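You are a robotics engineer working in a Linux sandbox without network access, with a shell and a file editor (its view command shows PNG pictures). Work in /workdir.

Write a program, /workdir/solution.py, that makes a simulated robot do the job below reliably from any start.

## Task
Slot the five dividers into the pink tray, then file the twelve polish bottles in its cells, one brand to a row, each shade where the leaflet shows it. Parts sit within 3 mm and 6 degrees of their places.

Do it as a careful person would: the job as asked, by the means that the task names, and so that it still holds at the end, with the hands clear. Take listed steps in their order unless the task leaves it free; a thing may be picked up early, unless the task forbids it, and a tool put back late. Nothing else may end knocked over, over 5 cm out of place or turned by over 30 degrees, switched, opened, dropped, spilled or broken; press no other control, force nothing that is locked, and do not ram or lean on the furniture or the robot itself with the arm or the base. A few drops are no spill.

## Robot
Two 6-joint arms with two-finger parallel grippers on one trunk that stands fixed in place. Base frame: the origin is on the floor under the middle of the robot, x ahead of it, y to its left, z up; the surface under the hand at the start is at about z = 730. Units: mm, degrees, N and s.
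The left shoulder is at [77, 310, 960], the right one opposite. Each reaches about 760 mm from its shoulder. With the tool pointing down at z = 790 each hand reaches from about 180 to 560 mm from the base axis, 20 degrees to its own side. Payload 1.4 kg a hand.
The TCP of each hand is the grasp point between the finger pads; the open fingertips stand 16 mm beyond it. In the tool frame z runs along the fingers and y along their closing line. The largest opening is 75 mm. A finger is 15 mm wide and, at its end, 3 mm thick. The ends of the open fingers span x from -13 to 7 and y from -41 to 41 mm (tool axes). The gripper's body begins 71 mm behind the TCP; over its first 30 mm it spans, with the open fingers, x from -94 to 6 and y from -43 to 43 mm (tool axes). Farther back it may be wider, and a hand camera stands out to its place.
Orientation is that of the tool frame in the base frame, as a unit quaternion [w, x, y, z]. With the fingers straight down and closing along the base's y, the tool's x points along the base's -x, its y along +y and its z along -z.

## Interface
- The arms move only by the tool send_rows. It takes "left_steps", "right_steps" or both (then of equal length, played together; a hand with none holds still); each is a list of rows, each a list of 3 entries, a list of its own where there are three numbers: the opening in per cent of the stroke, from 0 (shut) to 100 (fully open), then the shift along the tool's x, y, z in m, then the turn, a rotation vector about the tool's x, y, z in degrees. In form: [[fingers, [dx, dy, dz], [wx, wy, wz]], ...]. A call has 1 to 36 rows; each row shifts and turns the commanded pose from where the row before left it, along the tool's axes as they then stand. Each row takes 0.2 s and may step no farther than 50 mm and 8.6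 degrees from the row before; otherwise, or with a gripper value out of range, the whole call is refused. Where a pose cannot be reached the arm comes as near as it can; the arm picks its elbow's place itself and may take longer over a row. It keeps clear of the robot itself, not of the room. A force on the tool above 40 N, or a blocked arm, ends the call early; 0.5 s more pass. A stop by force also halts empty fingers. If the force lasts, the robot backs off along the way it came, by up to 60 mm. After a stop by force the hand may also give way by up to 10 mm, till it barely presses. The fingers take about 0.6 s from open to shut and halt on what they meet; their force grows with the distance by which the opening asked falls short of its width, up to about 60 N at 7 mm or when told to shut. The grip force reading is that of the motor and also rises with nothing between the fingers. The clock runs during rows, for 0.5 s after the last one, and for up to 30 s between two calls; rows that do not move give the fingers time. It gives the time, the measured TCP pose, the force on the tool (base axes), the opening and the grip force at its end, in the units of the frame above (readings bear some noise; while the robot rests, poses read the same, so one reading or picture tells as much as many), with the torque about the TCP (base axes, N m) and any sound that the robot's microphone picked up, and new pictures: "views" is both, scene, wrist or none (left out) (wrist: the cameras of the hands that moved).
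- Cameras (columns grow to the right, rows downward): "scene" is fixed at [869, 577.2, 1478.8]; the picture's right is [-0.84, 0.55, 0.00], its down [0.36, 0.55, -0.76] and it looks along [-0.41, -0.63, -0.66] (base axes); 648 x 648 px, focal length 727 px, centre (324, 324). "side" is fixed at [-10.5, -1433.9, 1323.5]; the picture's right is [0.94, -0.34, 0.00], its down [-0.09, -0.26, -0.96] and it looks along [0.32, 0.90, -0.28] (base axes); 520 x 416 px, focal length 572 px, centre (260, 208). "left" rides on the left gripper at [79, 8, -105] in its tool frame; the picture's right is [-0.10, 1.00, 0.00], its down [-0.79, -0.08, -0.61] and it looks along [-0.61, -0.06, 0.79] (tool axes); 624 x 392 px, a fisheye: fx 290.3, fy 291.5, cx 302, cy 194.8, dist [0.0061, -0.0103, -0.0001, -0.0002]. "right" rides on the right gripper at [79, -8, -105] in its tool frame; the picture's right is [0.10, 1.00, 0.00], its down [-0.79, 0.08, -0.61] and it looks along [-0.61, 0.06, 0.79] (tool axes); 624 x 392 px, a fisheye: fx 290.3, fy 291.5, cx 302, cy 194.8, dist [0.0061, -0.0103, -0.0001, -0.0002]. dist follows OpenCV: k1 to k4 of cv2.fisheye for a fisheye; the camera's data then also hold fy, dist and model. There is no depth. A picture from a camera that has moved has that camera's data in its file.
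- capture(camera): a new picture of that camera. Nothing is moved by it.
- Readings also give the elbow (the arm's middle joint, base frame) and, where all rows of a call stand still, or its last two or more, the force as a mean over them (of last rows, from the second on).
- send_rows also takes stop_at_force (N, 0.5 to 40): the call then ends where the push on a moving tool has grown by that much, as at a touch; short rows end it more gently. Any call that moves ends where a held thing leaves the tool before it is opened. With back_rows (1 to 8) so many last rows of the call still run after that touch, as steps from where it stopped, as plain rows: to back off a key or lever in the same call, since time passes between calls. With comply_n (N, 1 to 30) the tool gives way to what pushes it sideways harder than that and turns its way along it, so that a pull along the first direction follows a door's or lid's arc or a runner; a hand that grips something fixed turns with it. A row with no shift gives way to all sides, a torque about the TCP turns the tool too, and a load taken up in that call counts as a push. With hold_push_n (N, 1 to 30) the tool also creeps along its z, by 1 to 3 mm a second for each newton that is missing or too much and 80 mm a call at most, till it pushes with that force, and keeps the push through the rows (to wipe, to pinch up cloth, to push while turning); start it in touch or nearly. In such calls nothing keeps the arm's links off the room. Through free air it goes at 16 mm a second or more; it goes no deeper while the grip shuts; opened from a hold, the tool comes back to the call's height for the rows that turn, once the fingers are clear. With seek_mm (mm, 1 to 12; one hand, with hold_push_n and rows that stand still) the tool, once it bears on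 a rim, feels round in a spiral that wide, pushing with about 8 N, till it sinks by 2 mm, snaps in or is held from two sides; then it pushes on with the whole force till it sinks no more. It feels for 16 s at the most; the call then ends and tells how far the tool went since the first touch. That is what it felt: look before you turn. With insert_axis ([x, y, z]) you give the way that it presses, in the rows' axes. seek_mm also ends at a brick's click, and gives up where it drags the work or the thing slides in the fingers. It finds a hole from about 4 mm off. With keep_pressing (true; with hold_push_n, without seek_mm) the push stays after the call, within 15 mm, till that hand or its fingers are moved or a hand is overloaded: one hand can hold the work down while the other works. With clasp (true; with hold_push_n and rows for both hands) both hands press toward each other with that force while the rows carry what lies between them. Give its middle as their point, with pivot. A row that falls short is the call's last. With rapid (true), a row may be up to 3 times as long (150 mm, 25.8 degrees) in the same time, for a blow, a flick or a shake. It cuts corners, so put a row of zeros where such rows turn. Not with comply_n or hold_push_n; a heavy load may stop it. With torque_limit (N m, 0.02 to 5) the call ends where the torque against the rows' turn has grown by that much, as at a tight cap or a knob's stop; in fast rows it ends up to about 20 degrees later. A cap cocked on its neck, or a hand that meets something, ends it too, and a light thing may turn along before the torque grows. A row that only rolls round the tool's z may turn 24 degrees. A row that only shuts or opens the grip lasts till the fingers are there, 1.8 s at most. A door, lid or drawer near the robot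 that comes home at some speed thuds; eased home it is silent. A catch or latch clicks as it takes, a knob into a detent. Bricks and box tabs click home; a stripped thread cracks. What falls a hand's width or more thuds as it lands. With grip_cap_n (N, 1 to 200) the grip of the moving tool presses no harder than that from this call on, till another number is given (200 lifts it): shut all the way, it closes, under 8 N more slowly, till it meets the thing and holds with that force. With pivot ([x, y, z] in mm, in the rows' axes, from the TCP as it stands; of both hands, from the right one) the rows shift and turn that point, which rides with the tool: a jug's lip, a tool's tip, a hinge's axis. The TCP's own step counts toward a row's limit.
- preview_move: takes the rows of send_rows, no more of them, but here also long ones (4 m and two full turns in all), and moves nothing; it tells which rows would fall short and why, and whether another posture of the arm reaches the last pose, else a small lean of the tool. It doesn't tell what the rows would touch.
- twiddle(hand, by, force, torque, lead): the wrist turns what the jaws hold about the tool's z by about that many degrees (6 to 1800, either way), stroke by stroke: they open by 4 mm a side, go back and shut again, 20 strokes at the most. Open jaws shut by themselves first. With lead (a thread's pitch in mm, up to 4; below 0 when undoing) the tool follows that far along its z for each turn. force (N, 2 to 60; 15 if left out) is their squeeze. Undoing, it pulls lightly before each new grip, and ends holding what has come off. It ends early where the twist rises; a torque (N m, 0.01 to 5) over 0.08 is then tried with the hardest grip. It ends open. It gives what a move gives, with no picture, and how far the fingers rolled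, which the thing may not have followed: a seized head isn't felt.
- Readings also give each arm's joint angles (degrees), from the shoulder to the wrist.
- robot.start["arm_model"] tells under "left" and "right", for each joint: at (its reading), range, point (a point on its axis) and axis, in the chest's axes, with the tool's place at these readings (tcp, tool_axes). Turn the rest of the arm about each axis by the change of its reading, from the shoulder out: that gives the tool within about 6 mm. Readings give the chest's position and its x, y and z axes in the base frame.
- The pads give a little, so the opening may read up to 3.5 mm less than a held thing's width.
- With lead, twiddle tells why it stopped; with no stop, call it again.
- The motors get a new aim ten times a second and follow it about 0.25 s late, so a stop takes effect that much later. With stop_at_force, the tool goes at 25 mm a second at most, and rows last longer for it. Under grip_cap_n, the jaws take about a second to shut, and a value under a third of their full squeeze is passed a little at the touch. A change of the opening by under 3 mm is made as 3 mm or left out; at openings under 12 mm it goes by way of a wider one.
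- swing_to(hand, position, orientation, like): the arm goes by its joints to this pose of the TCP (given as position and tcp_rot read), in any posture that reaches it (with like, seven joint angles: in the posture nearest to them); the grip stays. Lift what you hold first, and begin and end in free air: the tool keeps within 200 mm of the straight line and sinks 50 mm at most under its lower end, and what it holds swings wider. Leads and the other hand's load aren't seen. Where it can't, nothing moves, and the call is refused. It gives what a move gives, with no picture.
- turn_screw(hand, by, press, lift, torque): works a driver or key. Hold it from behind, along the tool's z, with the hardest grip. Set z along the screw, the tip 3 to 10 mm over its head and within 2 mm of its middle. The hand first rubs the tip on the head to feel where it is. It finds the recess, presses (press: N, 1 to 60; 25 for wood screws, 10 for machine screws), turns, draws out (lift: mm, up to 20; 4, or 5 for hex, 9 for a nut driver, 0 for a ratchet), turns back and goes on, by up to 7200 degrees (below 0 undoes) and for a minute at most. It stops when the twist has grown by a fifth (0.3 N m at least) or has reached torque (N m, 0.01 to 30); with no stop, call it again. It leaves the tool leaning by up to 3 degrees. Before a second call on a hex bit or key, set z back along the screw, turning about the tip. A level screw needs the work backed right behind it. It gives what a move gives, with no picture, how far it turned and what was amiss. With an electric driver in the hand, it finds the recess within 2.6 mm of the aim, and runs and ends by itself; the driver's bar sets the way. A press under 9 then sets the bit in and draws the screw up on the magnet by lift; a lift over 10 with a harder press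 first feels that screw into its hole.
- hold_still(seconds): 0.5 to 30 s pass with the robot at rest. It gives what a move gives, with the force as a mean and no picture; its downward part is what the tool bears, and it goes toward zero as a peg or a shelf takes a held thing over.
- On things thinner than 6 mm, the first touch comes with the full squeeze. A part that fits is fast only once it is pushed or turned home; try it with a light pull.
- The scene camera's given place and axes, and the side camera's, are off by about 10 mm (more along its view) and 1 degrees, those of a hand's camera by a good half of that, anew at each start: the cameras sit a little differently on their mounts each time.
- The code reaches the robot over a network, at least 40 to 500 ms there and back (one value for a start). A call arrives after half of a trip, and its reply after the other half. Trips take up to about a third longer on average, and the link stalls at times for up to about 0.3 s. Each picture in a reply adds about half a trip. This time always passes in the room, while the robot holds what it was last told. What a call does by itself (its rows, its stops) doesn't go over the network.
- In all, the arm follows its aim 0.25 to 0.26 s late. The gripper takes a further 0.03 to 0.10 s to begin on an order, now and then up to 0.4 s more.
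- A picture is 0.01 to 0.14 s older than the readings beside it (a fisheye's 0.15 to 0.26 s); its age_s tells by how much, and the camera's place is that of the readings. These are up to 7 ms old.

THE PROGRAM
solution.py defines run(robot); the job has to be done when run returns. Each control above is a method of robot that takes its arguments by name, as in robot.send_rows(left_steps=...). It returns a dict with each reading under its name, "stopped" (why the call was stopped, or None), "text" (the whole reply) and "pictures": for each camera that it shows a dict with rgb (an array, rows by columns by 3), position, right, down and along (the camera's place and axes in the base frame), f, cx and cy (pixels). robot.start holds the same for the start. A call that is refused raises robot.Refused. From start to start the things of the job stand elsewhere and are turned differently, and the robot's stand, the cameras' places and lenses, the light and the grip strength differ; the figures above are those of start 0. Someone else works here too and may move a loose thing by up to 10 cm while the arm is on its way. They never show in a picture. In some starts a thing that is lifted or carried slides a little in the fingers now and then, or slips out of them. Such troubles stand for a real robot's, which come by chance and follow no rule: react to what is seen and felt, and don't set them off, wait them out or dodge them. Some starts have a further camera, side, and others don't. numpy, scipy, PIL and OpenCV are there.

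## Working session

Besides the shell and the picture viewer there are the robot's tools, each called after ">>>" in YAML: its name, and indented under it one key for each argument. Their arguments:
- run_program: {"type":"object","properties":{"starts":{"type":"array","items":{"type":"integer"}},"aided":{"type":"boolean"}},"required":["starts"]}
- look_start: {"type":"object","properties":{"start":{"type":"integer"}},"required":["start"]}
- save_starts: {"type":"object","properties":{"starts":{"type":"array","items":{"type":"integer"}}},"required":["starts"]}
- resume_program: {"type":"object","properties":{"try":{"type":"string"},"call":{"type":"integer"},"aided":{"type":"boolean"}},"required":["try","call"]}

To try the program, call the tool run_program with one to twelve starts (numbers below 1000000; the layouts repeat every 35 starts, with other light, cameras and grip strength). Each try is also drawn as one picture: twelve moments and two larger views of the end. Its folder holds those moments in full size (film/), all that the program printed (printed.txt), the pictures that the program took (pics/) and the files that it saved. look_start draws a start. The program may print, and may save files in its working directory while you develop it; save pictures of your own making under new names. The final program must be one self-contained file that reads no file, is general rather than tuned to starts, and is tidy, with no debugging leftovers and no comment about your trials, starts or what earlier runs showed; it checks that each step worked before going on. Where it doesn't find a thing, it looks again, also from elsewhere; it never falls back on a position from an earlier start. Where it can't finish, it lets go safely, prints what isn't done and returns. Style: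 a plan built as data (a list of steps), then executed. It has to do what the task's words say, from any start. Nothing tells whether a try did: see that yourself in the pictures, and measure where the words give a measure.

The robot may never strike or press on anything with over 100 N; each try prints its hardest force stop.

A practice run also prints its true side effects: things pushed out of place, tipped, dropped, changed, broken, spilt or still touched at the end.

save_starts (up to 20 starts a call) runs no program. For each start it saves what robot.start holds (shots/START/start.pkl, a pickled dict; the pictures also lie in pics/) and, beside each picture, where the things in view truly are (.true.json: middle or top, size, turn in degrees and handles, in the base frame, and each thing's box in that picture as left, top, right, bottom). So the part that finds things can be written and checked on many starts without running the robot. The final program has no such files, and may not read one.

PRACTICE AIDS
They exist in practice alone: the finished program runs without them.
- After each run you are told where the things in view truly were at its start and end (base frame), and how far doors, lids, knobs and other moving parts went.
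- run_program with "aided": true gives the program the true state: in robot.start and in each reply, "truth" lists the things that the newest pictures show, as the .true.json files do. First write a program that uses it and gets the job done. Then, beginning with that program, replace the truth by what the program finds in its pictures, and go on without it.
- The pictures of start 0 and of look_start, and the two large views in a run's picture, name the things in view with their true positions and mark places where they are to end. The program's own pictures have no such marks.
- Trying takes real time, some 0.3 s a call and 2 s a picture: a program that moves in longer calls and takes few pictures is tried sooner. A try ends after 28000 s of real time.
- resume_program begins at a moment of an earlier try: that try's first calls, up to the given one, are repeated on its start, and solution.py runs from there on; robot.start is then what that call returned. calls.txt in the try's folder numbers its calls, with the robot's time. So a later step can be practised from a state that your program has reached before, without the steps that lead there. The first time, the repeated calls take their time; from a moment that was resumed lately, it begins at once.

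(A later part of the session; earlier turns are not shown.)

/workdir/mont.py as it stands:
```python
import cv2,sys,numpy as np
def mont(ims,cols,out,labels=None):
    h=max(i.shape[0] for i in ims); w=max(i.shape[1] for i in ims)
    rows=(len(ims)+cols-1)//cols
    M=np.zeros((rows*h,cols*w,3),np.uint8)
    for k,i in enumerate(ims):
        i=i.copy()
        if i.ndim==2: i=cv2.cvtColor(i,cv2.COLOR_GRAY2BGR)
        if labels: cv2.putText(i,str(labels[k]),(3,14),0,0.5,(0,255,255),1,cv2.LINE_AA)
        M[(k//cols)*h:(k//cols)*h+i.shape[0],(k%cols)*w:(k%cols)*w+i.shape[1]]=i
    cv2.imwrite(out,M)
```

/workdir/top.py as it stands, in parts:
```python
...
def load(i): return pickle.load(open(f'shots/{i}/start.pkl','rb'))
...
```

```bash
cd /workdir && ls && cat build.py && cat src/a_geometry.py
```

```text
__pycache__
ba.py
ba0.pkl
build.py
ik.py
kin.py
lib.py
mont.py
pics
plot.py
runs
shots
solution.py
src
start0
t_col.py
top.py
tr.py
v
x_collect.py
xlib.py
import glob,sys
def build(out='solution.py',extra=None):
    s='\n\n'.join(open(f).read().rstrip('\n')+'\n' for f in sorted(glob.glob('/workdir/src/*.py')))
    if extra: s+='\n\n'+open(extra).read()
    open(out,'w').write(s)
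if __name__=='__main__':
    build('/workdir/lib.py'); build('/workdir/solution.py',sys.argv[1] if len(sys.argv)>1 else None)
import itertools
from dataclasses import dataclass, field

import cv2
import numpy as np

# ---------------------------------------------------------------- geometry

X, Y, Z = np.eye(3)


def unit(v):
    v = np.asarray(v, float)
    return v / np.maximum(np.linalg.norm(v, axis=-1, keepdims=True), 1e-12)


def wrap(angle, period=360.0):
    return (angle + period / 2) % period - period / 2


def heading(angle):
    """Level unit vector(s) at an angle in degrees from the x axis."""
    a = np.radians(angle)
    return np.stack([np.cos(a), np.sin(a), np.zeros_like(a)], -1)


def bearing(v):
    return np.degrees(np.arctan2(v[..., 1], v[..., 0]))


def turn(axis, angle):
    """4x4 rotation(s) by degrees about coordinate axis 0, 1 or 2."""
    a = np.radians(np.asarray(angle, float))
    i, j = (axis + 1) % 3, (axis + 2) % 3
    T = np.zeros(a.shape + (4, 4))
    T[..., axis, axis] = T[..., 3, 3] = 1
    T[..., i, i] = T[..., j, j] = np.cos(a)
    T[..., j, i] = np.sin(a)
    T[..., i, j] = -np.sin(a)
    return T


def shift(v):
    v = np.asarray(v, float)
    T = np.broadcast_to(np.eye(4), v.shape[:-1] + (4, 4)).copy()
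    T[..., :3, 3] = v
    return T


def inverse(T):
    out = np.zeros_like(T)
    out[..., :3, :3] = np.swapaxes(T[..., :3, :3], -1, -2)
    out[..., :3, 3] = -np.einsum('...ji,...j->...i', T[..., :3, :3], T[..., :3, 3])
    out[..., 3, 3] = 1
    return out


def apply(T, points):
    """Points (m, 3) carried by one pose or by a stack of poses."""
    if T.ndim == 2:
        return points @ T[:3, :3].T + T[:3, 3]
    return points @ np.swapaxes(T[..., :3, :3], -1, -2) + T[..., None, :3, 3]


def nudged(T, step):
    """T shifted (mm) and turned about its own origin (degrees), in the outer frame's axes."""
    out = T.copy()
    out[:3, :3] = cv2.Rodrigues(np.radians(np.array(step[3:], float)))[0] @ T[:3, :3]
    out[:3, 3] += step[:3]
    return out


def difference(A, B):
    """The step for which nudged(B, step) is A."""
    R = A[:3, :3] @ B[:3, :3].T
    v = np.array([R[2, 1] - R[1, 2], R[0, 2] - R[2, 0], R[1, 0] - R[0, 1]]) / 2
    angle = np.arctan2(np.linalg.norm(v), (np.trace(R) - 1) / 2)
    w = unit(v) * angle if angle < 3 else cv2.Rodrigues(R)[0].ravel()
    return np.r_[A[:3, 3] - B[:3, 3], np.degrees(w)]


def frame(origin, x, y, z):
    T = shift(origin)
    u, _, vt = np.linalg.svd(np.stack([x, y, z], 1))
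    T[:3, :3] = u @ vt
    return T


def flat_pose(x, y, z, yaw):
    return shift([x, y, z]) @ turn(2, yaw)


def grid(*axes):
    return np.stack(np.meshgrid(*axes, indexing='ij'), -1).reshape(-1, len(axes)).astype(float)


# -------------------------------------------------------------- kinematics

SIDES = {'left': -1, 'right': 1}
JOINT_LOW = np.array([-148.0, -88, 2, -88, 2, -118])
JOINT_HIGH = np.array([173.0, 118, 175, 88, 178, 118])
UPPER_ARM, FOREARM, WRIST_LINK = 264.0, np.array([245.0, 0, 60]), 74.0
WRIST_TO_TOOL = shift([-44.0, 0, -166.3]) @ turn(1, 180)
STRAIGHT_ELBOW = np.degrees(np.arctan2(FOREARM[2], FOREARM[0]))


def shoulder(side):
    return np.array([60.0, -300.0 * side, 960.0])


def links(side, q):
    """Frames after each of the six joints and of the tool, for joint angles q (..., 6)."""
    q = np.moveaxis(np.asarray(q, float), -1, 0)
    moves = [shift(shoulder(side)) @ turn(2, side * q[0]),
             shift(20 * X) @ turn(1, q[1]),
             shift(UPPER_ARM * Z) @ turn(1, q[2] - 90),
             shift(FOREARM) @ turn(1, q[3] - 90),
             shift(-WRIST_LINK * Z) @ turn(0, -side * (q[4] - 90)),
             turn(2, -side * q[5]),
             WRIST_TO_TOOL]
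    return list(itertools.accumulate(moves, np.matmul))


def forward(side, q):
    return links(side, q)[-1]


def backward(side, T):
    """Elbow-up joint angles for tool pose(s) T; NaN where the arm is too short."""
    W = T @ inverse(WRIST_TO_TOOL)
    reach = W[..., :3, 3] - shoulder(side)
    swing = bearing(reach)
    R = turn(2, -swing) @ W
    pitch = np.degrees(np.arctan2(R[..., 0, 2], R[..., 2, 2]))
    lean = -np.degrees(np.arcsin(np.clip(R[..., 1, 2], -1, 1)))
    roll = bearing((turn(0, -lean) @ turn(1, -pitch) @ R)[..., :3, 0])
    r = np.hypot(reach[..., 0], reach[..., 1]) - 20 + WRIST_LINK * np.sin(np.radians(pitch))
    z = reach[..., 2] + WRIST_LINK * np.cos(np.radians(pitch))
    fore = np.linalg.norm(FOREARM)
    cosine = (r * r + z * z - UPPER_ARM ** 2 - fore ** 2) / (2 * UPPER_ARM * fore)
    bend = np.arccos(np.where(np.abs(cosine) <= 1, cosine, np.nan))
    lift = np.degrees(np.arctan2(r, z) - np.arctan2(fore * np.sin(bend), UPPER_ARM + fore * np.cos(bend)))
    elbow = np.degrees(bend) + STRAIGHT_ELBOW
    return np.stack([side * swing, lift, elbow, pitch + 180 - lift - elbow, 90 - side * lean, -side * roll], -1)


def hand_pose(point, azimuth, tilt=0.0, roll=0.0):
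    """Tool pose with the camera behind the fingers as seen along the azimuth.

    The fingers lean forward by tilt; roll then turns the tool about them."""
    return shift(point) @ turn(2, azimuth) @ turn(1, -np.asarray(tilt, float)) @ turn(2, roll) @ turn(1, 180)
```

```bash
cd /workdir && cat src/b_view.py && cat ba.py && cat x_collect.py
```

```text
# ------------------------------------------------------------------ views

CAMERA_AXES = ('right', 'down', 'along')


class View:
    """One picture with its lens and its camera's pose."""

    def __init__(self, picture):
        self.rgb = np.ascontiguousarray(picture['rgb'])
        self.pose = frame(picture['position'], *(picture[k] for k in CAMERA_AXES))
        self.focal = np.array([picture['f'], picture.get('fy', picture['f'])])
        self.centre = np.array([picture['cx'], picture['cy']])
        self.dist = picture['dist'] if picture.get('model') == 'fisheye' else None
        self.gain = np.ones(3, np.float32)
        self.clear = np.zeros(self.rgb.shape[:2], np.uint8)
        self.clear[2:-2, 2:-2] = 1
        if self.dist is not None:
            rows, columns = np.ogrid[:self.rgb.shape[0], :self.rgb.shape[1]]
            self.clear[np.hypot(columns - self.centre[0], rows - self.centre[1]) > 1.05 * self.focal[0]] = 0

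    @property
    def eye(self):
        return self.pose[:3, 3]

    def project(self, points, pose=None):
        pose = self.pose if pose is None else pose
        d = (points - pose[:3, 3]) @ pose[:3, :3]
        if self.dist is None:
            scale = 1 / np.maximum(d[..., 2], 1e-3)
        else:
            r = np.maximum(np.hypot(d[..., 0], d[..., 1]), 1e-9)
            angle = np.minimum(np.arctan2(r, d[..., 2]), 1.6)
            a2, k = angle * angle, self.dist
            scale = angle * (1 + a2 * (k[0] + a2 * (k[1] + a2 * (k[2] + a2 * k[3])))) / r
        return self.centre + self.focal * d[..., :2] * scale[..., None]

    def lookup(self, image, pixels, mode=cv2.INTER_LINEAR):
        """Values of an image of this view's size at pixels (..., 2); zero outside it."""
        flat = pixels.reshape(-1, 2).astype(np.float32)
        count = len(flat)
        padded = np.zeros((max(1, -(-count // 1024)) * 1024, 2), np.float32)
        padded[:count] = flat
        values = cv2.remap(image, padded.reshape(-1, 1024, 2), None, mode)
        return values.reshape((-1,) + image.shape[2:])[:count].reshape(pixels.shape[:-1] + image.shape[2:])

    def colours(self, pixels):
        return self.lookup(self.rgb, pixels).astype(np.float32) * self.gain

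    def shows(self, pixels):
        return self.lookup(self.clear, pixels, cv2.INTER_NEAREST) > 0

    def scale_at(self, point):
        """Pixels per millimetre at a point."""
        return self.focal[0] / np.linalg.norm(point - self.eye)


@dataclass
class Outline:
    """Points on a model's edges, the edges' directions, and the side on which the model lies."""
    points: np.ndarray
    along: np.ndarray
    inward: np.ndarray
    kinds: np.ndarray

    @staticmethod
    def line(a, b, inward, kind, spacing=4.0, trim=2.0):
        a, b = np.asarray(a, float), np.asarray(b, float)
        length = np.linalg.norm(b - a)
        at = np.linspace(trim, length - trim, max(2, int(length / spacing)))[:, None]
        along = np.tile((b - a) / length, (len(at), 1))
        return Outline(a + at * along, along, np.tile(np.asarray(inward, float), (len(at), 1)), np.full(len(at), kind))

    @staticmethod
    def join(parts):
        return Outline(*(np.concatenate([getattr(p, k) for p in parts]) for k in ('points', 'along', 'inward', 'kinds')))

    def placed(self, T):
        return Outline(apply(T, self.points), self.along @ T[:3, :3].T, self.inward @ T[:3, :3].T, self.kinds)

    def only(self, keep):
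        return Outline(self.points[keep], self.along[keep], self.inward[keep], self.kinds[keep])


class Profiles:
    """Colours on short lines across an outline, at half-pixel steps from outside to inside."""
    PAD = 8

    def __init__(self, view, outline, reach):
        self.pixels = view.project(outline.points)
        tangent = unit(view.project(outline.points + 0.1 * outline.along) - self.pixels)
        self.normals = np.stack([-tangent[:, 1], tangent[:, 0]], 1)
        inward = view.project(outline.points + 0.1 * outline.inward) - self.pixels
        self.normals *= np.where((inward * self.normals).sum(1) < 0, -1, 1)[:, None]
        steps = int(np.ceil(2 * reach)) + self.PAD
        offsets = np.arange(-steps, steps + 1) / 2
        self.lines = self.pixels[:, None] + offsets[None, :, None] * self.normals[:, None]
        self.colours = view.colours(self.lines)
        self.offsets = offsets[self.PAD:-self.PAD]
        shown = view.shows(self.lines)
        self.shown = self.at(shown, -4) & self.at(shown, 4)

    def at(self, values, half_pixels):
        """Values along the lines, taken that much farther inside than each candidate offset."""
        return values[:, self.PAD + half_pixels:values.shape[1] - self.PAD + half_pixels]

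    def rise(self, values, half_pixels=2):
        return self.at(values, half_pixels) - self.at(values, -half_pixels)

    def best(self, score, least):
        """Which lines hold an edge, and the pixel at which each has it."""
        score = score * self.shown
        peak = score.argmax(1)
        top = score.max(1, keepdims=True)
        near = np.abs(np.arange(score.shape[1]) - peak[:, None]) <= 5
        weight = np.maximum(score - 0.6 * top, 0) * near
        offset = (weight * self.offsets).sum(1) / np.maximum(weight.sum(1), 1e-9)
        found = (top[:, 0] > least) & (peak > 0) & (peak < score.shape[1] - 1)
        return found, self.pixels + offset[:, None] * self.normals


def solve(residuals, x, prior, softness, noise=1.0, rounds=4):
    """Robust Gauss-Newton fit of x, which a prior (an information matrix) draws toward zero.

    Returns x, its information matrix and the residuals that are left."""
    x = np.array(x, float)
    for _ in range(rounds):
        r = residuals(x)
        J = np.stack([(residuals(x + step) - r) / 0.01 for step in 0.01 * np.eye(len(x))], 1)
        weight = 1 / (1 + (r / softness) ** 2) / noise ** 2
        information = J.T @ (J * weight[:, None]) + prior
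        x -= np.linalg.solve(information, J.T @ (weight * r) + prior @ x)
    return x, information, residuals(x)


def loose(*deviations):
    """Information matrix of independent values with these standard deviations."""
    return np.diag(1 / np.square(np.hstack(deviations).astype(float)))
import numpy as np,cv2,pickle,sys
from scipy.optimize import least_squares
from scipy.spatial.transform import Rotation as Rot
from scipy.ndimage import map_coordinates
from ik import *
from mont import mont
np.set_printoptions(precision=2,suppress=True,linewidth=200)
def camR(c):
    R=np.stack([c['right'],c['down'],c['along']],1); u,_,vt=np.linalg.svd(R); return u@vt
def proj(K,R,t,P):
    d=(P-t)@R; x,y,z=d[...,0],d[...,1],d[...,2]
    r=np.hypot(x,y); th=np.arctan2(r,z); k=K['dist']; t2=th*th
    s=th*(1+t2*(k[0]+t2*(k[1]+t2*(k[2]+t2*k[3]))))/np.maximum(r,1e-9)
    return np.stack([K['cx']+K['f']*x*s,K['cy']+K['fy']*y*s],-1)
G0=dict(tx=530,ty=0,L=165,W=124,H=30,wall=2.4,floor=3,bx0=335,bx1=645,by0=-290,by1=280,Ll=160,Ls=119,th=2.0)
def edges(g,t):
    """(P0,P1,kind,inside point)"""
    E=[];z0=736;z1=z0+g['H']
    c=np.array([g['tx'],g['ty'],0.]);hw=np.array([g['W']/2,g['L']/2,0]);hi=hw-[g['wall'],g['wall'],0]
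    S=[(-1,-1),(1,-1),(1,1),(-1,1)];N=[(0,-1),(1,0),(0,1),(-1,0)]
    cor=lambda k,h,z:c+np.array([S[k%4][0]*h[0],S[k%4][1]*h[1],z])
    face=[np.dot(t[:2]-[G0['tx'],G0['ty']],N[k])>abs(np.dot(N[k],[62,82])) for k in range(4)]
    mid=c+[0,0,z0+15]
    for k in range(4):
        n=np.r_[N[k],0]
        if face[k]:
            E.append((cor(k,hw,z0),cor(k+1,hw,z0),'sil',[0,0,1.]))
            E.append((cor(k,hw,z1),cor(k+1,hw,z1),'rimo',-n))
        else:
            E.append((cor(k,hw,z1),cor(k+1,hw,z1),'sil',-n))
            E.append((cor(k,hi,z1),cor(k+1,hi,z1),'rimi',n))
            E.append((cor(k,hi,z0+g['floor']),cor(k+1,hi,z0+g['floor']),'floor',-n))
        if face[k]!=face[k-1]:
            E.append((cor(k,hw,z0),cor(k,hw,z1),'sil',-(np.r_[N[k-1],0] if face[k] else n)))
    B=[(g['bx0'],g['by0']),(g['bx1'],g['by0']),(g['bx1'],g['by1']),(g['bx0'],g['by1'])]
    for k in range(4): E.append((np.r_[B[k],736],np.r_[B[(k+1)%4],736],'board',-np.r_[N[k],0]))
    for x,y,l in [(370,70,g['Ll']),(407,70,g['Ll']),(357,-100,g['Ls']),(390,-100,g['Ls']),(423,-100,g['Ls'])]:
        E.append((np.array([x,y-l/2,762]),np.array([x,y+l/2,762]),'ridge',[1.,0,0]))
        for s in(-1,1): E.append((np.array([x-.01,y+s*l/2,762]),np.array([x+.01,y+s*l/2,762]),'end',[0,-s*1.,0]))
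    return E
def samples(g,t):
    P=[];D=[];I=[];Kd=[]
    for a,b,k,i in edges(g,t):
        n={'board':70,'ridge':15,'end':1}.get(k,8 if a[2]!=b[2] else 40)
        s=(np.arange(n)+.5)/n
        if k not in('board','end'): s=.04+.92*s
        P.append(a+s[:,None]*(b-a));D.append(np.tile((b-a)/np.linalg.norm(b-a),(n,1)));I.append(np.tile(i,(n,1)));Kd+=[k]*n
    return np.vstack(P),np.vstack(D),np.vstack(I),np.array(Kd)
def pink(c): s=c.sum(-1)+15; return ((c[...,0]-c[...,1])/s>.2)&((c[...,2]-c[...,1])/s>0.0)
def wood(c): s=c.sum(-1)+15; return ((c[...,0]-c[...,2])/s>.06)&(c[...,1]>c[...,2])&(s>250)&(c[...,0]-c[...,1]<.2*s)
def mat(c): s=c.sum(-1)+15; return ((c[...,1]-c[...,0])/s>.03)&(s>180)
def match(im,K,R,t,g,rng,kinds,t0):
    P,D,I,Kd=samples(g,t0);uv=proj(K,R,t,P);d=proj(K,R,t,P+D*.1)-uv;n=np.c_[-d[:,1],d[:,0]];n/=np.linalg.norm(n,axis=1)[:,None]
    n*=np.sign(((proj(K,R,t,P+I*.1)-uv)*n).sum(1))[:,None]
    s=np.arange(-rng-4,rng+4.01,.25);xy=uv[:,None]+s[None,:,None]*n[:,None]
    pr=np.stack([map_coordinates(im[...,c],[xy[...,1],xy[...,0]],order=1) for c in range(3)],-1)
    w=8;a=pr[:,2*w:];b=pr[:,:-2*w];sc=s[w:-w]
    gr=np.linalg.norm(pr[:,w+3:len(s)-w+3]-pr[:,w-3:len(s)-w-3],axis=-1)
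    lum=pr.sum(-1);gl=lum[:,w+3:len(s)-w+3]-lum[:,w-3:len(s)-w-3]
    score=np.zeros_like(gr)
    for k in kinds:
        m=Kd==k
        if k=='sil': ch=pr[m][...,1]-.45*pr[m][...,0];gg=-(ch[:,w+3:len(s)-w+3]-ch[:,w-3:len(s)-w-3]); score[m]=gg*(pink(a[m])&(wood(b[m])|mat(b[m])))
        if k=='board': score[m]=gr[m]*(wood(a[m])&mat(b[m]))
        if k in('rimo','rimi','floor'): score[m]=gl[m]*(pink(pr[m][:,w:-w])&pink(b[m]))*.5
        if k=='ridge': l=pr[m][...,2];score[m]=(l[:,w:-w]-np.maximum(np.roll(l,14,1),np.roll(l,-14,1))[:,w:-w])*(l[:,w:-w]>180)
        if k=='end': l=pr[m][...,2];score[m]=(l[:,w+3:len(s)-w+3]-l[:,w-3:len(s)-w-3])*(a[m][...,2]>180)
    score[:,np.abs(sc)>rng]=0
    j=score.argmax(1);ok=(score.max(1)>15)&(uv[:,0]>5)&(uv[:,0]<618)&(uv[:,1]>4)&(uv[:,1]<386)&(np.hypot(uv[:,0]-302,uv[:,1]-195)<300)
    wt=np.maximum(score-.6*score.max(1,keepdims=True),0)*(np.abs(np.arange(len(sc))-j[:,None])<12)
    off=(wt*sc).sum(1)/np.maximum(wt.sum(1),1e-9)
    return np.flatnonzero(ok),(uv+off[:,None]*n)[ok],n[ok],Kd[ok]
def step(R,t,x): return Rot.from_rotvec(np.radians(x[3:6])).as_matrix()@R,t+x[:3]
def fit(im,K,R,t,g,sched):
    for rng,kinds in sched:
        idx,q,n,kd=match(im,K,R,t,g,rng,kinds,t);P=samples(g,t)[0][idx]
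        f=lambda x:np.r_[((proj(K,*step(R,t,x),P)-q)*n).sum(1),x*.05]
        r=least_squares(f,np.zeros(6),loss='cauchy',f_scale=max(.4,rng/8));R,t=step(R,t,r.x)
    return R,t,len(idx),np.median(np.abs(r.fun))
ALL=['sil','board','rimo','rimi','floor','ridge','end']
if __name__=='__main__':
    L=[l for l in pickle.load(open('runs/004_start0/log.pkl','rb')) if l[3]['pictures']]
    g=dict(G0);V=[]
    for h,p,R,r in L:
        K=r['pictures'][h];im=K['rgb'].astype(np.float32)
        R,t,n,e=fit(im,K,camR(K),K['position'],g,[(35,ALL[:2]),(25,ALL[:2]),(15,ALL[:2]),(10,ALL[:2]),(8,ALL[:2]+['ridge'])])
        V.append([im,K,R,t,h,r])
    keys=[k for k in g if k not in('th','Ll')]+['f','cx','cy']
    ex=dict(f=0,cx=0,cy=0)
    def KK(K,e): return dict(K,f=K['f']+e['f'],fy=K['fy']+e['f'],cx=K['cx']+e['cx'],cy=K['cy']+e['cy'])
    for rng in(8,6,4,3,2,2):
        M=[match(v[0],KK(v[1],ex),v[2],v[3],g,rng,ALL if rng<6 else ALL[:2]+ALL[-2:],v[3]) for v in V]
        def un(x):
            gg=dict(g);e=dict(ex)
            for k,d in zip(keys,x):
                if k in e: e[k]+=d
                else: gg[k]+=d
            return gg,e
        def f(x):
            gg,e=un(x);o=[x*.01]
            for i,(v,(idx,q,n,kd)) in enumerate(zip(V,M)):
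                o.append(((proj(KK(v[1],e),*step(v[2],v[3],x[len(keys)+6*i:]),samples(gg,v[3])[0][idx])-q)*n).sum(1))
            return np.concatenate(o)
        from scipy.sparse import lil_matrix
        nx=len(keys)+6*len(V);Sp=lil_matrix((nx+sum(len(m[0]) for m in M),nx));Sp[:nx,:nx]=np.eye(nx);o=nx
        for i,m in enumerate(M): Sp[o:o+len(m[0]),:len(keys)]=1;Sp[o:o+len(m[0]),len(keys)+6*i:len(keys)+6*i+6]=1;o+=len(m[0])
        from scipy.optimize._numdiff import approx_derivative
        r=least_squares(f,np.zeros(nx),jac=lambda x:approx_derivative(f,x,method='2-point',abs_step=1e-4,sparsity=Sp).toarray(),loss='cauchy',f_scale=max(.3,rng/8),max_nfev=12)
        g,ex=un(r.x)
        for i,v in enumerate(V): v[2],v[3]=step(v[2],v[3],r.x[len(keys)+6*i:])
        print(rng,np.median(np.abs(r.fun[nx:])).round(3),{k:round(float(x),2) for k,x in {**g,**ex}.items()})
    ims=[]
    for v,m in zip(V,M):
        im,K,R,t,h,r=v;Rt=q2R(r[h+'_tcp_rot']);R0=camR(K)
        dR=R@R0.T;p=np.array(r[h+'_position']);tcp=t+dR@(p-K['position'])
        print(h[0],len(m[0]),'dcam',t-K['position'],'rot',np.degrees(Rot.from_matrix(dR).as_rotvec()),'dtcp',tcp-p,'in tool',Rt.T@(tcp-p),Rt.T@np.degrees(Rot.from_matrix(dR).as_rotvec()))
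    pickle.dump((g,ex,[(KK(v[1],ex),v[2],v[3],v[4],v[5]) for v in V]),open('ba0.pkl','wb'))
import pickle,sys
from scipy.spatial.transform import Rotation as Rot
def run(robot):
    st=robot.start;LOG=[]
    rp=lambda r,h:shift(r[h+'_position'])@np.block([[Rot.from_quat(np.roll(r[h+'_tcp_rot'],-1)).as_matrix(),np.zeros((3,1))],[np.zeros((1,3)),np.ones((1,1))]])
    cmd={h:rp(st,h) for h in SIDES}
    seen=[]
    def note(r):
        for t in r.get('truth') or []:
            if not any(np.allclose(t['centre'],u['centre'],atol=3) for u in seen): seen.append(t)
    print(type(st['truth']),str(st['truth'])[:300])
    note(st)
    def go(h,T,g=100,look=True,tag=''):
        s=SIDES[h];q0=backward(s,cmd[h]);q1=backward(s,T);d=difference(T,cmd[h])
        n=int(max(1,np.linalg.norm(d[:3])/35+1,np.abs(q1-q0).max()/5+1));rows=[]
        path=[forward(s,q0+(q1-q0)*k/n) for k in range(1,n+1)]
        if min(p[2,3] for p in path)<min(T[2,3],cmd[h][2,3])-8 : print('dips')
        for P in path+[T]*2:
            d=difference(P,cmd[h]);R=cmd[h][:3,:3];rows.append([g,list(R.T@d[:3]/1000),list(R.T@d[3:])]);cmd[h]=P
        while rows:
            r=robot.send_rows(**{h+'_steps':rows[:36]},views='wrist' if look and len(rows)<=36 else 'none');rows=rows[36:]
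            if r['stopped'] or 'reach' in r['text']: print(r['text'][-400:])
        if look: note(r);LOG.append(dict(h=h,tag=tag,qc=q1,q0=q0,r={k:v for k,v in r.items() if k not in('text','truth')}))
    def ok(h,T):
        q=backward(SIDES[h],T);return np.all((q>JOINT_LOW+[0,0,22,3,3,3])&(q<JOINT_HIGH-3))
    def best(h,p,daz,t0=0):
        az=bearing(np.array(p)-shoulder(SIDES[h]))+daz
        for t in range(t0,46,5):
            if ok(h,hand_pose(p,az,t)): return hand_pose(p,az,t),t
        return None,99
    park={h:hand_pose([280,-400*SIDES[h],1000],0) for h in SIDES}
    for h in SIDES: go(h,park[h],tag='park')
    o=np.array(min((t['centre'] for t in seen if t['name']=='long divider')));tray=o+[185,-70,0];tray[2]=0
    rng=np.random.default_rng(int(o[0]+o[1]+seen[-1]['centre'][0]))
    for h,s in SIDES.items():
        go(h,best(h,tray+[-110,-170*s,950],0)[0],tag='survey')
        go(h,best(h,tray+[20,-190*s,940],0,5)[0],tag='survey',g=50)
        for k,(dz,daz,g) in enumerate([(900,0,0),(870,-25,20),(870,35,100)]):
            T,t=best(h,tray+[rng.uniform(-40,20),rng.uniform(-40,40),dz],daz,int(rng.integers(0,3))*10)
            if T is not None: go(h,T,g,tag='tray')
        T=hand_pose(tray+[-150,-70*s,870],90*s,10)
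        if ok(h,T): go(h,T,tag='div')
        B=[t for t in seen if 'bottle' in t['name'] and (t['centre'][1]<tray[1])==(s>0)]
        B.sort(key=lambda t:t['centre'][0])
        for b in B:
            for daz in(rng.uniform(-35,-5),rng.uniform(5,35)):
                p=np.array(b['centre']);p[2]=856
                for back in(0,20,40,60,80,100):
                    pp=p-back*heading(bearing(p-shoulder(s)));pp[0]=min(pp[0],o[0]+320)
                    T,t=best(h,pp,daz,int(rng.integers(0,3))*10)
                    if t<=30: break
                if t<=30: go(h,T,tag='bottle')
        go(h,shift([0,0,60])@cmd[h] if ok(h,shift([0,0,60])@cmd[h]) else cmd[h],look=False)
        go(h,park[h],look=False)
    pickle.dump(dict(log=LOG,truth=seen),open('log.pkl','wb'))
```

View /workdir/start0/pics/000_scene.png

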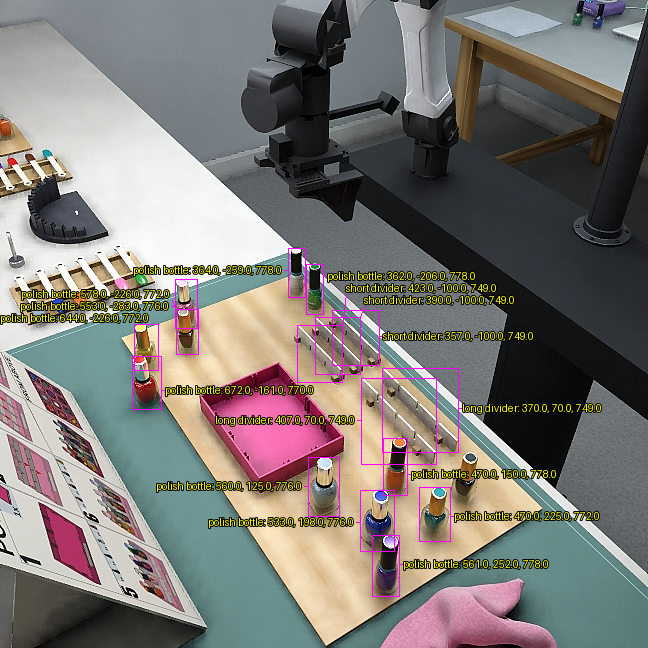

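```bash
cd /workdir && cat mont.py tr.py top.py plot.py xlib.py && ls runs shots/0 shots/0/pics && python3 -c "
import json;d=json.load(open('shots/1/pics/000_scene.true.json'));print(json.dumps(d)[:2500])"
```

```text
import cv2,sys,numpy as np
def mont(ims,cols,out,labels=None):
    h=max(i.shape[0] for i in ims); w=max(i.shape[1] for i in ims)
    rows=(len(ims)+cols-1)//cols
    M=np.zeros((rows*h,cols*w,3),np.uint8)
    for k,i in enumerate(ims):
        i=i.copy()
        if i.ndim==2: i=cv2.cvtColor(i,cv2.COLOR_GRAY2BGR)
        if labels: cv2.putText(i,str(labels[k]),(3,14),0,0.5,(0,255,255),1,cv2.LINE_AA)
        M[(k//cols)*h:(k//cols)*h+i.shape[0],(k%cols)*w:(k%cols)*w+i.shape[1]]=i
    cv2.imwrite(out,M)
import json,glob,numpy as np
def truth(i):
    T=[]
    for f in sorted(glob.glob(f'shots/{i}/pics/*.true.json')):
        for t in json.load(open(f))['things']:
            if not any(u['name']==t['name'] and np.allclose(u.get('centre',u.get('top')),t.get('centre',t.get('top')),atol=1.5) for u in T): T.append(t)
    return T
import numpy as np,cv2,pickle,json
from tr import truth
from mont import mont
from scipy.optimize import least_squares
from scipy.spatial.transform import Rotation as Rot
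def load(i): return pickle.load(open(f'shots/{i}/start.pkl','rb'))
def proj(c,P):
    P=np.asarray(P,float)
    d=P-c['position']; x=d@c['right']; y=d@c['down']; z=d@c['along']
    if c.get('model')=='fisheye':
        r=np.hypot(x,y); th=np.arctan2(r,z); k=c['dist']; t2=th*th
        td=th*(1+t2*(k[0]+t2*(k[1]+t2*(k[2]+t2*k[3])))); s=td/np.maximum(r,1e-9)
        return np.stack([c['cx']+c['f']*x*s,c['cy']+c['fy']*y*s],-1)
    return np.stack([c['cx']+c['f']*x/z,c['cy']+c['f']*y/z],-1)
def rect(c,z,x0,x1,y0,y1,s):
    X,Y=np.meshgrid(np.arange(x1,x0,-1/s),np.arange(y1,y0,-1/s),indexing='ij')
    uv=proj(c,np.stack([X,Y,0*X+z],-1)).astype(np.float32)
    return cv2.remap(c['rgb'][...,::-1],uv[...,0],uv[...,1],cv2.INTER_CUBIC)
if __name__=='__main__':
    ims=[]
    for i in range(35):
        T=truth(i); o=np.array([t for t in T if t['name']=='long divider'][0]['centre'])
        im=np.full((330,480,3),255,np.uint8)
        f=lambda x,y:(int(240-y*0.5),int(400-x*0.5))
        for yy in (300,-300):
            cv2.circle(im,f(60,yy),int(490*.5),(200,200,200)); cv2.circle(im,f(60,yy),int(600*.5),(200,200,255))
        cv2.rectangle(im,f(o[0]-35,o[1]+200),f(o[0]+270,o[1]-360),(100,180,220),1)
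        cv2.rectangle(im,f(o[0]+98,o[1]+14),f(o[0]+222,o[1]-152),(200,0,255),1)
        for t in T:
            x,y,z=t['centre']
            if 'div' in t['name']: cv2.line(im,f(x,y-t['size'][0]/2),f(x,y+t['size'][0]/2),(90,90,90),1)
            else:
                col={80:(255,0,0),84:(0,0,0),72:(0,160,220)}[int(t['size'][2])]
                cv2.circle(im,f(x,y),int(t['size'][0]/4),col,1 if t['tilt']<3 else -1)
        ims.append(im[:310])
    mont(ims[:20],4,'v/a.png',list(range(20))); mont(ims[20:],4,'v/b.png',list(range(20,35)))
import numpy as np,cv2
COL=[(0,0,220),(0,160,0),(220,0,0),(0,160,220),(200,0,200),(0,0,0),(160,160,0)]
def plot(series,w=420,h=300,title='',line=True):
    im=np.full((h,w,3),255,np.uint8);X=np.concatenate([s[0] for s in series]);Y=np.concatenate([s[1] for s in series])
    x0,x1,y0,y1=X.min(),X.max()+1e-9,Y.min(),Y.max()+1e-9
    f=lambda x,y:(int(45+(x-x0)/(x1-x0)*(w-55)),int(h-20-(y-y0)/(y1-y0)*(h-40)))
    for y in np.linspace(y0,y1,5): cv2.line(im,f(x0,y),f(x1,y),(225,225,225));cv2.putText(im,'%.2f'%y,(0,f(x0,y)[1]+4),0,.35,(0,0,0))
    for x in np.linspace(x0,x1,5): cv2.line(im,f(x,y0),f(x,y1),(225,225,225));cv2.putText(im,'%.1f'%x,(f(x,y0)[0]-14,h-5),0,.35,(0,0,0))
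    for k,(a,b) in enumerate(series):
        p=[f(u,v) for u,v in zip(a,b)]
        for i,q in enumerate(p):
            cv2.circle(im,q,2,COL[k%7],-1)
            if i and line: cv2.line(im,p[i-1],q,COL[k%7])
    cv2.putText(im,title,(60,12),0,.45,(0,0,0));return im
import numpy as np,pickle
from ik import *
np.set_printoptions(precision=2,suppress=True,linewidth=200)
def tool(az,tilt,roll=0):
    return rz(np.radians(az))@ry(-np.radians(tilt))@rz(np.radians(roll))@np.diag([-1.,1,-1])
class X:
    def __init__(s,robot):
        s.r=robot;st=robot.start;s.log=[];s.last=st
        s.cmd={h:(np.array(st[h+'_position']),q2R(st[h+'_tcp_rot'])) for h in('left','right')}
    def rows(s,h,poses,g):
        rows=[];p0,R0=s.cmd[h]
        for p,R in poses:
            rows.append([g,list(R0.T@(p-p0)/1000),list(np.degrees(Rot.from_matrix(R0.T@R).as_rotvec()))]);p0,R0=p,R
        s.cmd[h]=(p0,R0);return rows
    def line(s,h,p,R,v=30):
        p=np.array(p,float);p0,R0=s.cmd[h];w=Rot.from_matrix(R0.T@R).as_rotvec()
        n=int(max(1,np.ceil(np.linalg.norm(p-p0)/v),np.ceil(np.degrees(np.linalg.norm(w))/8)))
        return [(p0+(p-p0)*k/n,R0@Rot.from_rotvec(w*k/n).as_matrix()) for k in range(1,n+1)]
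    def send(s,h,poses,g=100,views='none',**kw):
        r=s.r.send_rows(**{h+'_steps':s.rows(h,poses,g)},views=views,**kw);s.last=r
        s.log.append((h,*s.cmd[h],r));return r
    def go(s,h,p,R,g=100,views='wrist',v=30,wait=2,say=False,**kw):
        L=s.line(h,p,R,v);r=s.send(h,L+L[-1:]*wait,g,views,**kw)
        if say or r['stopped']: print(h,r['time_s'],'cmd',p,'at',r[h+'_position'],r[h+'_wrist_force'],r[h+'_width'],r['stopped'])
        return r
    def cap(s,h):
        r=dict(s.last);r.update(s.r.capture(camera=h));s.log.append((h,*s.cmd.get(h,(0,0)),r))
    def save(s): pickle.dump(s.log,open('log.pkl','wb'))
runs:
003_start4
004_start0
005_start2
006_start15
007_start15
007_start26
008_start101
008_start102
008_start105
008_start109
008_start110
008_start111
008_start117
008_start124

shots/0:
pics
start.pkl

shots/0/pics:
000_left.json
000_left.png
000_left.true.json
000_right.json
000_right.png
000_right.true.json
000_scene.json
000_scene.png
000_scene.true.json
000_side.json
000_side.png
000_side.true.json
{"time_s": 0.0, "things": [{"name": "long divider", "centre": [370.0, 70.0, 749.0], "size": [160.0, 2.0, 26.0], "yaw": -90.0, "tilt": 0, "foot_top_z": [736.0, 762.0], "box": [360, 408, 382, 507]}, {"name": "long divider", "centre": [407.0, 70.0, 749.0], "size": [160.0, 2.0, 26.0], "yaw": -90.0, "tilt": 0, "foot_top_z": [736.0, 762.0], "box": [335, 403, 359, 502]}, {"name": "short divider", "centre": [357.0, -100.0, 749.0], "size": [119.0, 2.0, 26.0], "yaw": -90.0, "tilt": 0, "foot_top_z": [736.0, 762.0], "box": [391, 337, 405, 401]}, {"name": "short divider", "centre": [390.0, -100.0, 749.0], "size": [119.0, 2.0, 26.0], "yaw": -90.0, "tilt": 0, "foot_top_z": [736.0, 762.0], "box": [371, 334, 386, 398]}, {"name": "short divider", "centre": [423.0, -100.0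, 749.0], "size": [119.0, 2.0, 26.0], "yaw": -90.0, "tilt": 0, "foot_top_z": [736.0, 762.0], "box": [352, 331, 367, 394]}, {"name": "polish bottle", "centre": [727.0, -210.0, 745.0], "size": [33.0, 31.0, 80.0], "yaw": -92.0, "tilt": 91, "foot_top_z": [729.0, 762.0], "box": [198, 280, 236, 303]}, {"name": "polish bottle", "centre": [704.0, -39.0, 745.0], "size": [33.0, 31.0, 80.0], "yaw": -28.0, "tilt": 91, "foot_top_z": [729.0, 762.0], "box": [168, 340, 214, 380]}, {"name": "polish bottle", "centre": [530.0, -278.0, 776.0], "size": [33.0, 31.0, 80.0], "yaw": -38.0, "tilt": 0, "foot_top_z": [736.0, 816.0], "box": [313, 250, 333, 291]}, {"name": "polish bottle", "centre": [540.0, 225.0, 776.0], "size": [33.0, 31.0, 80.0], "yaw": -76.0, "tilt": 0, "foot_top_z": [736.0, 816.0], "box": [217, 501, 243, 543]}, {"name": "polish bottle", "centre": [437.0, 19.0, 778.0], "size": [29.0, 29.0, 84.0], "yaw": -170.0, "tilt": 0, "foot_top_z": [736.0, 820.0], "box": [327, 389, 345, 431]}, {"name": "polish bottle", "centre": [448.0, -357.0, 742.0], "size": [29.0, 29.0, 84.0], "yaw": 162.0, "tilt": 94, "foot_top_z": [722.0, 762.0], "box": [363, 244, 381, 278]}, {"name": "polish bottle", "centre": [634.0, 263.0, 778.0], "size": [29.0, 29.0, 84.0], "yaw": -91.0, "tilt": 0, "foot_top_z": [736.0, 820.0], "box": [139, 511, 169, 552]}, {"name": "polish bottle", "centre": [565.0, -352.0, 772.0], "size": [29.0, 29.0, 84.0], "yaw": 46.0, "tilt": 0, "foot_top_z": [730.0, 814.0], "box": [307, 222, 321, 262]}, {"name": "polish bottle", "centre": [594.0, -271.0, 772.0], "size": [26.0, 26.0, 72.0], "yaw": -116.0, "tilt": 0, "foot_top_z": [736.0, 808.0], "box": [280, 250, 298, 285]}, {"name": "polish bottle", "centre": [433.0, 209.0, 772.0],
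```

```bash
cd /workdir && cat > t1.py <<'E'
import pickle,sys,cv2
from mont import mont
D=pickle.load(open(f'runs/008_start{sys.argv[1]}/log.pkl','rb'))
L=D['log'];print([(i,l['h'][0],l['tag']) for i,l in enumerate(L)])
idx=[int(a) for a in sys.argv[2:]]
mont([L[i]['r']['pictures'][L[i]['h']]['rgb'][...,::-1] for i in idx],3,'v/a.png',idx)
print({k:v for k,v in L[3]['r'].items() if k!='pictures'})
print({k:v for k,v in L[3]['r']['pictures'][L[3]['h']].items() if k!='rgb'})
E
python3 t1.py 101 0 1 2 3 4 5 6 7 8; ls runs/008_start109 runs/008_start117
```

```text
[(0, 'l', 'park'), (1, 'r', 'park'), (2, 'l', 'survey'), (3, 'l', 'survey'), (4, 'l', 'tray'), (5, 'l', 'tray'), (6, 'l', 'tray'), (7, 'l', 'div'), (8, 'l', 'bottle'), (9, 'l', 'bottle'), (10, 'l', 'bottle'), (11, 'l', 'bottle'), (12, 'l', 'bottle'), (13, 'l', 'bottle'), (14, 'l', 'bottle'), (15, 'l', 'bottle'), (16, 'l', 'bottle'), (17, 'l', 'bottle'), (18, 'r', 'survey'), (19, 'r', 'survey'), (20, 'r', 'tray'), (21, 'r', 'tray'), (22, 'r', 'tray'), (23, 'r', 'div'), (24, 'r', 'bottle'), (25, 'r', 'bottle'), (26, 'r', 'bottle'), (27, 'r', 'bottle'), (28, 'r', 'bottle'), (29, 'r', 'bottle'), (30, 'r', 'bottle'), (31, 'r', 'bottle'), (32, 'r', 'bottle'), (33, 'r', 'bottle'), (34, 'r', 'bottle'), (35, 'r', 'bottle')]
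{'stopped': None, 'time_s': 10.1, 'left_position': [573.2, 237.1, 945.4], 'left_tcp_rot': [0.173, 0.059, 0.983, -0.011], 'left_wrist_force': [-3.8, 0.3, -1.5], 'left_mean force': [-6.53, 0.5, -1.55], 'left_wrist_torque': [0.01, 0.09, -0.02], 'left_width': 38.1, 'left_finger_force': 0.1, 'left_joint angles': [6.9, 54.2, 0.0, 32.9, 72.8, 89.9, 0.0], 'left_elbow': [292.9, 272.0, 1114.0], 'right_position': [284.3, -401.1, 998.9], 'right_tcp_rot': [0.006, 0.002, 1.0, 0.0], 'right_wrist_force': [3.8, -0.7, 1.2], 'right_mean force': [3.14, -0.25, 1.3], 'right_wrist_torque': [-0.06, -0.09, -0.03], 'right_width': 74.9, 'right_finger_force': 0.1, 'right_joint angles': [-20.8, 2.7, 0.0, 97.5, 79.2, 89.8, -20.6], 'right_elbow': [89.9, -311.1, 1224.0], "left joints allow a turn about the tool's z of": [120.0, -120.0], 'chest position': [-0.1, -0.0, 960.0], 'chest axes': [[1.0, 0.0, 0.0], [0.0, 1.0, 0.0], [0.0, 0.0, 1.0]]}
{'position': array([ 464.2,  258.6, 1016.2]), 'right': array([0.2118, 0.9768, 0.0315]), 'down': array([ 0.5168, -0.1392,  0.8448]), 'along': array([ 0.8296, -0.1626, -0.5342]), 'f': 290.3, 'cx': 302.0, 'cy': 194.8, 'fy': 291.5, 'dist': array([ 0.0061, -0.0103, -0.0001, -0.0002]), 'model': 'fisheye', 'age_s': 0.22}
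runs/008_start109:
calls.txt
film
film.png
pics
printed.txt
solution.py

runs/008_start117:
calls.txt
film
film.png
pics
printed.txt
solution.py
```

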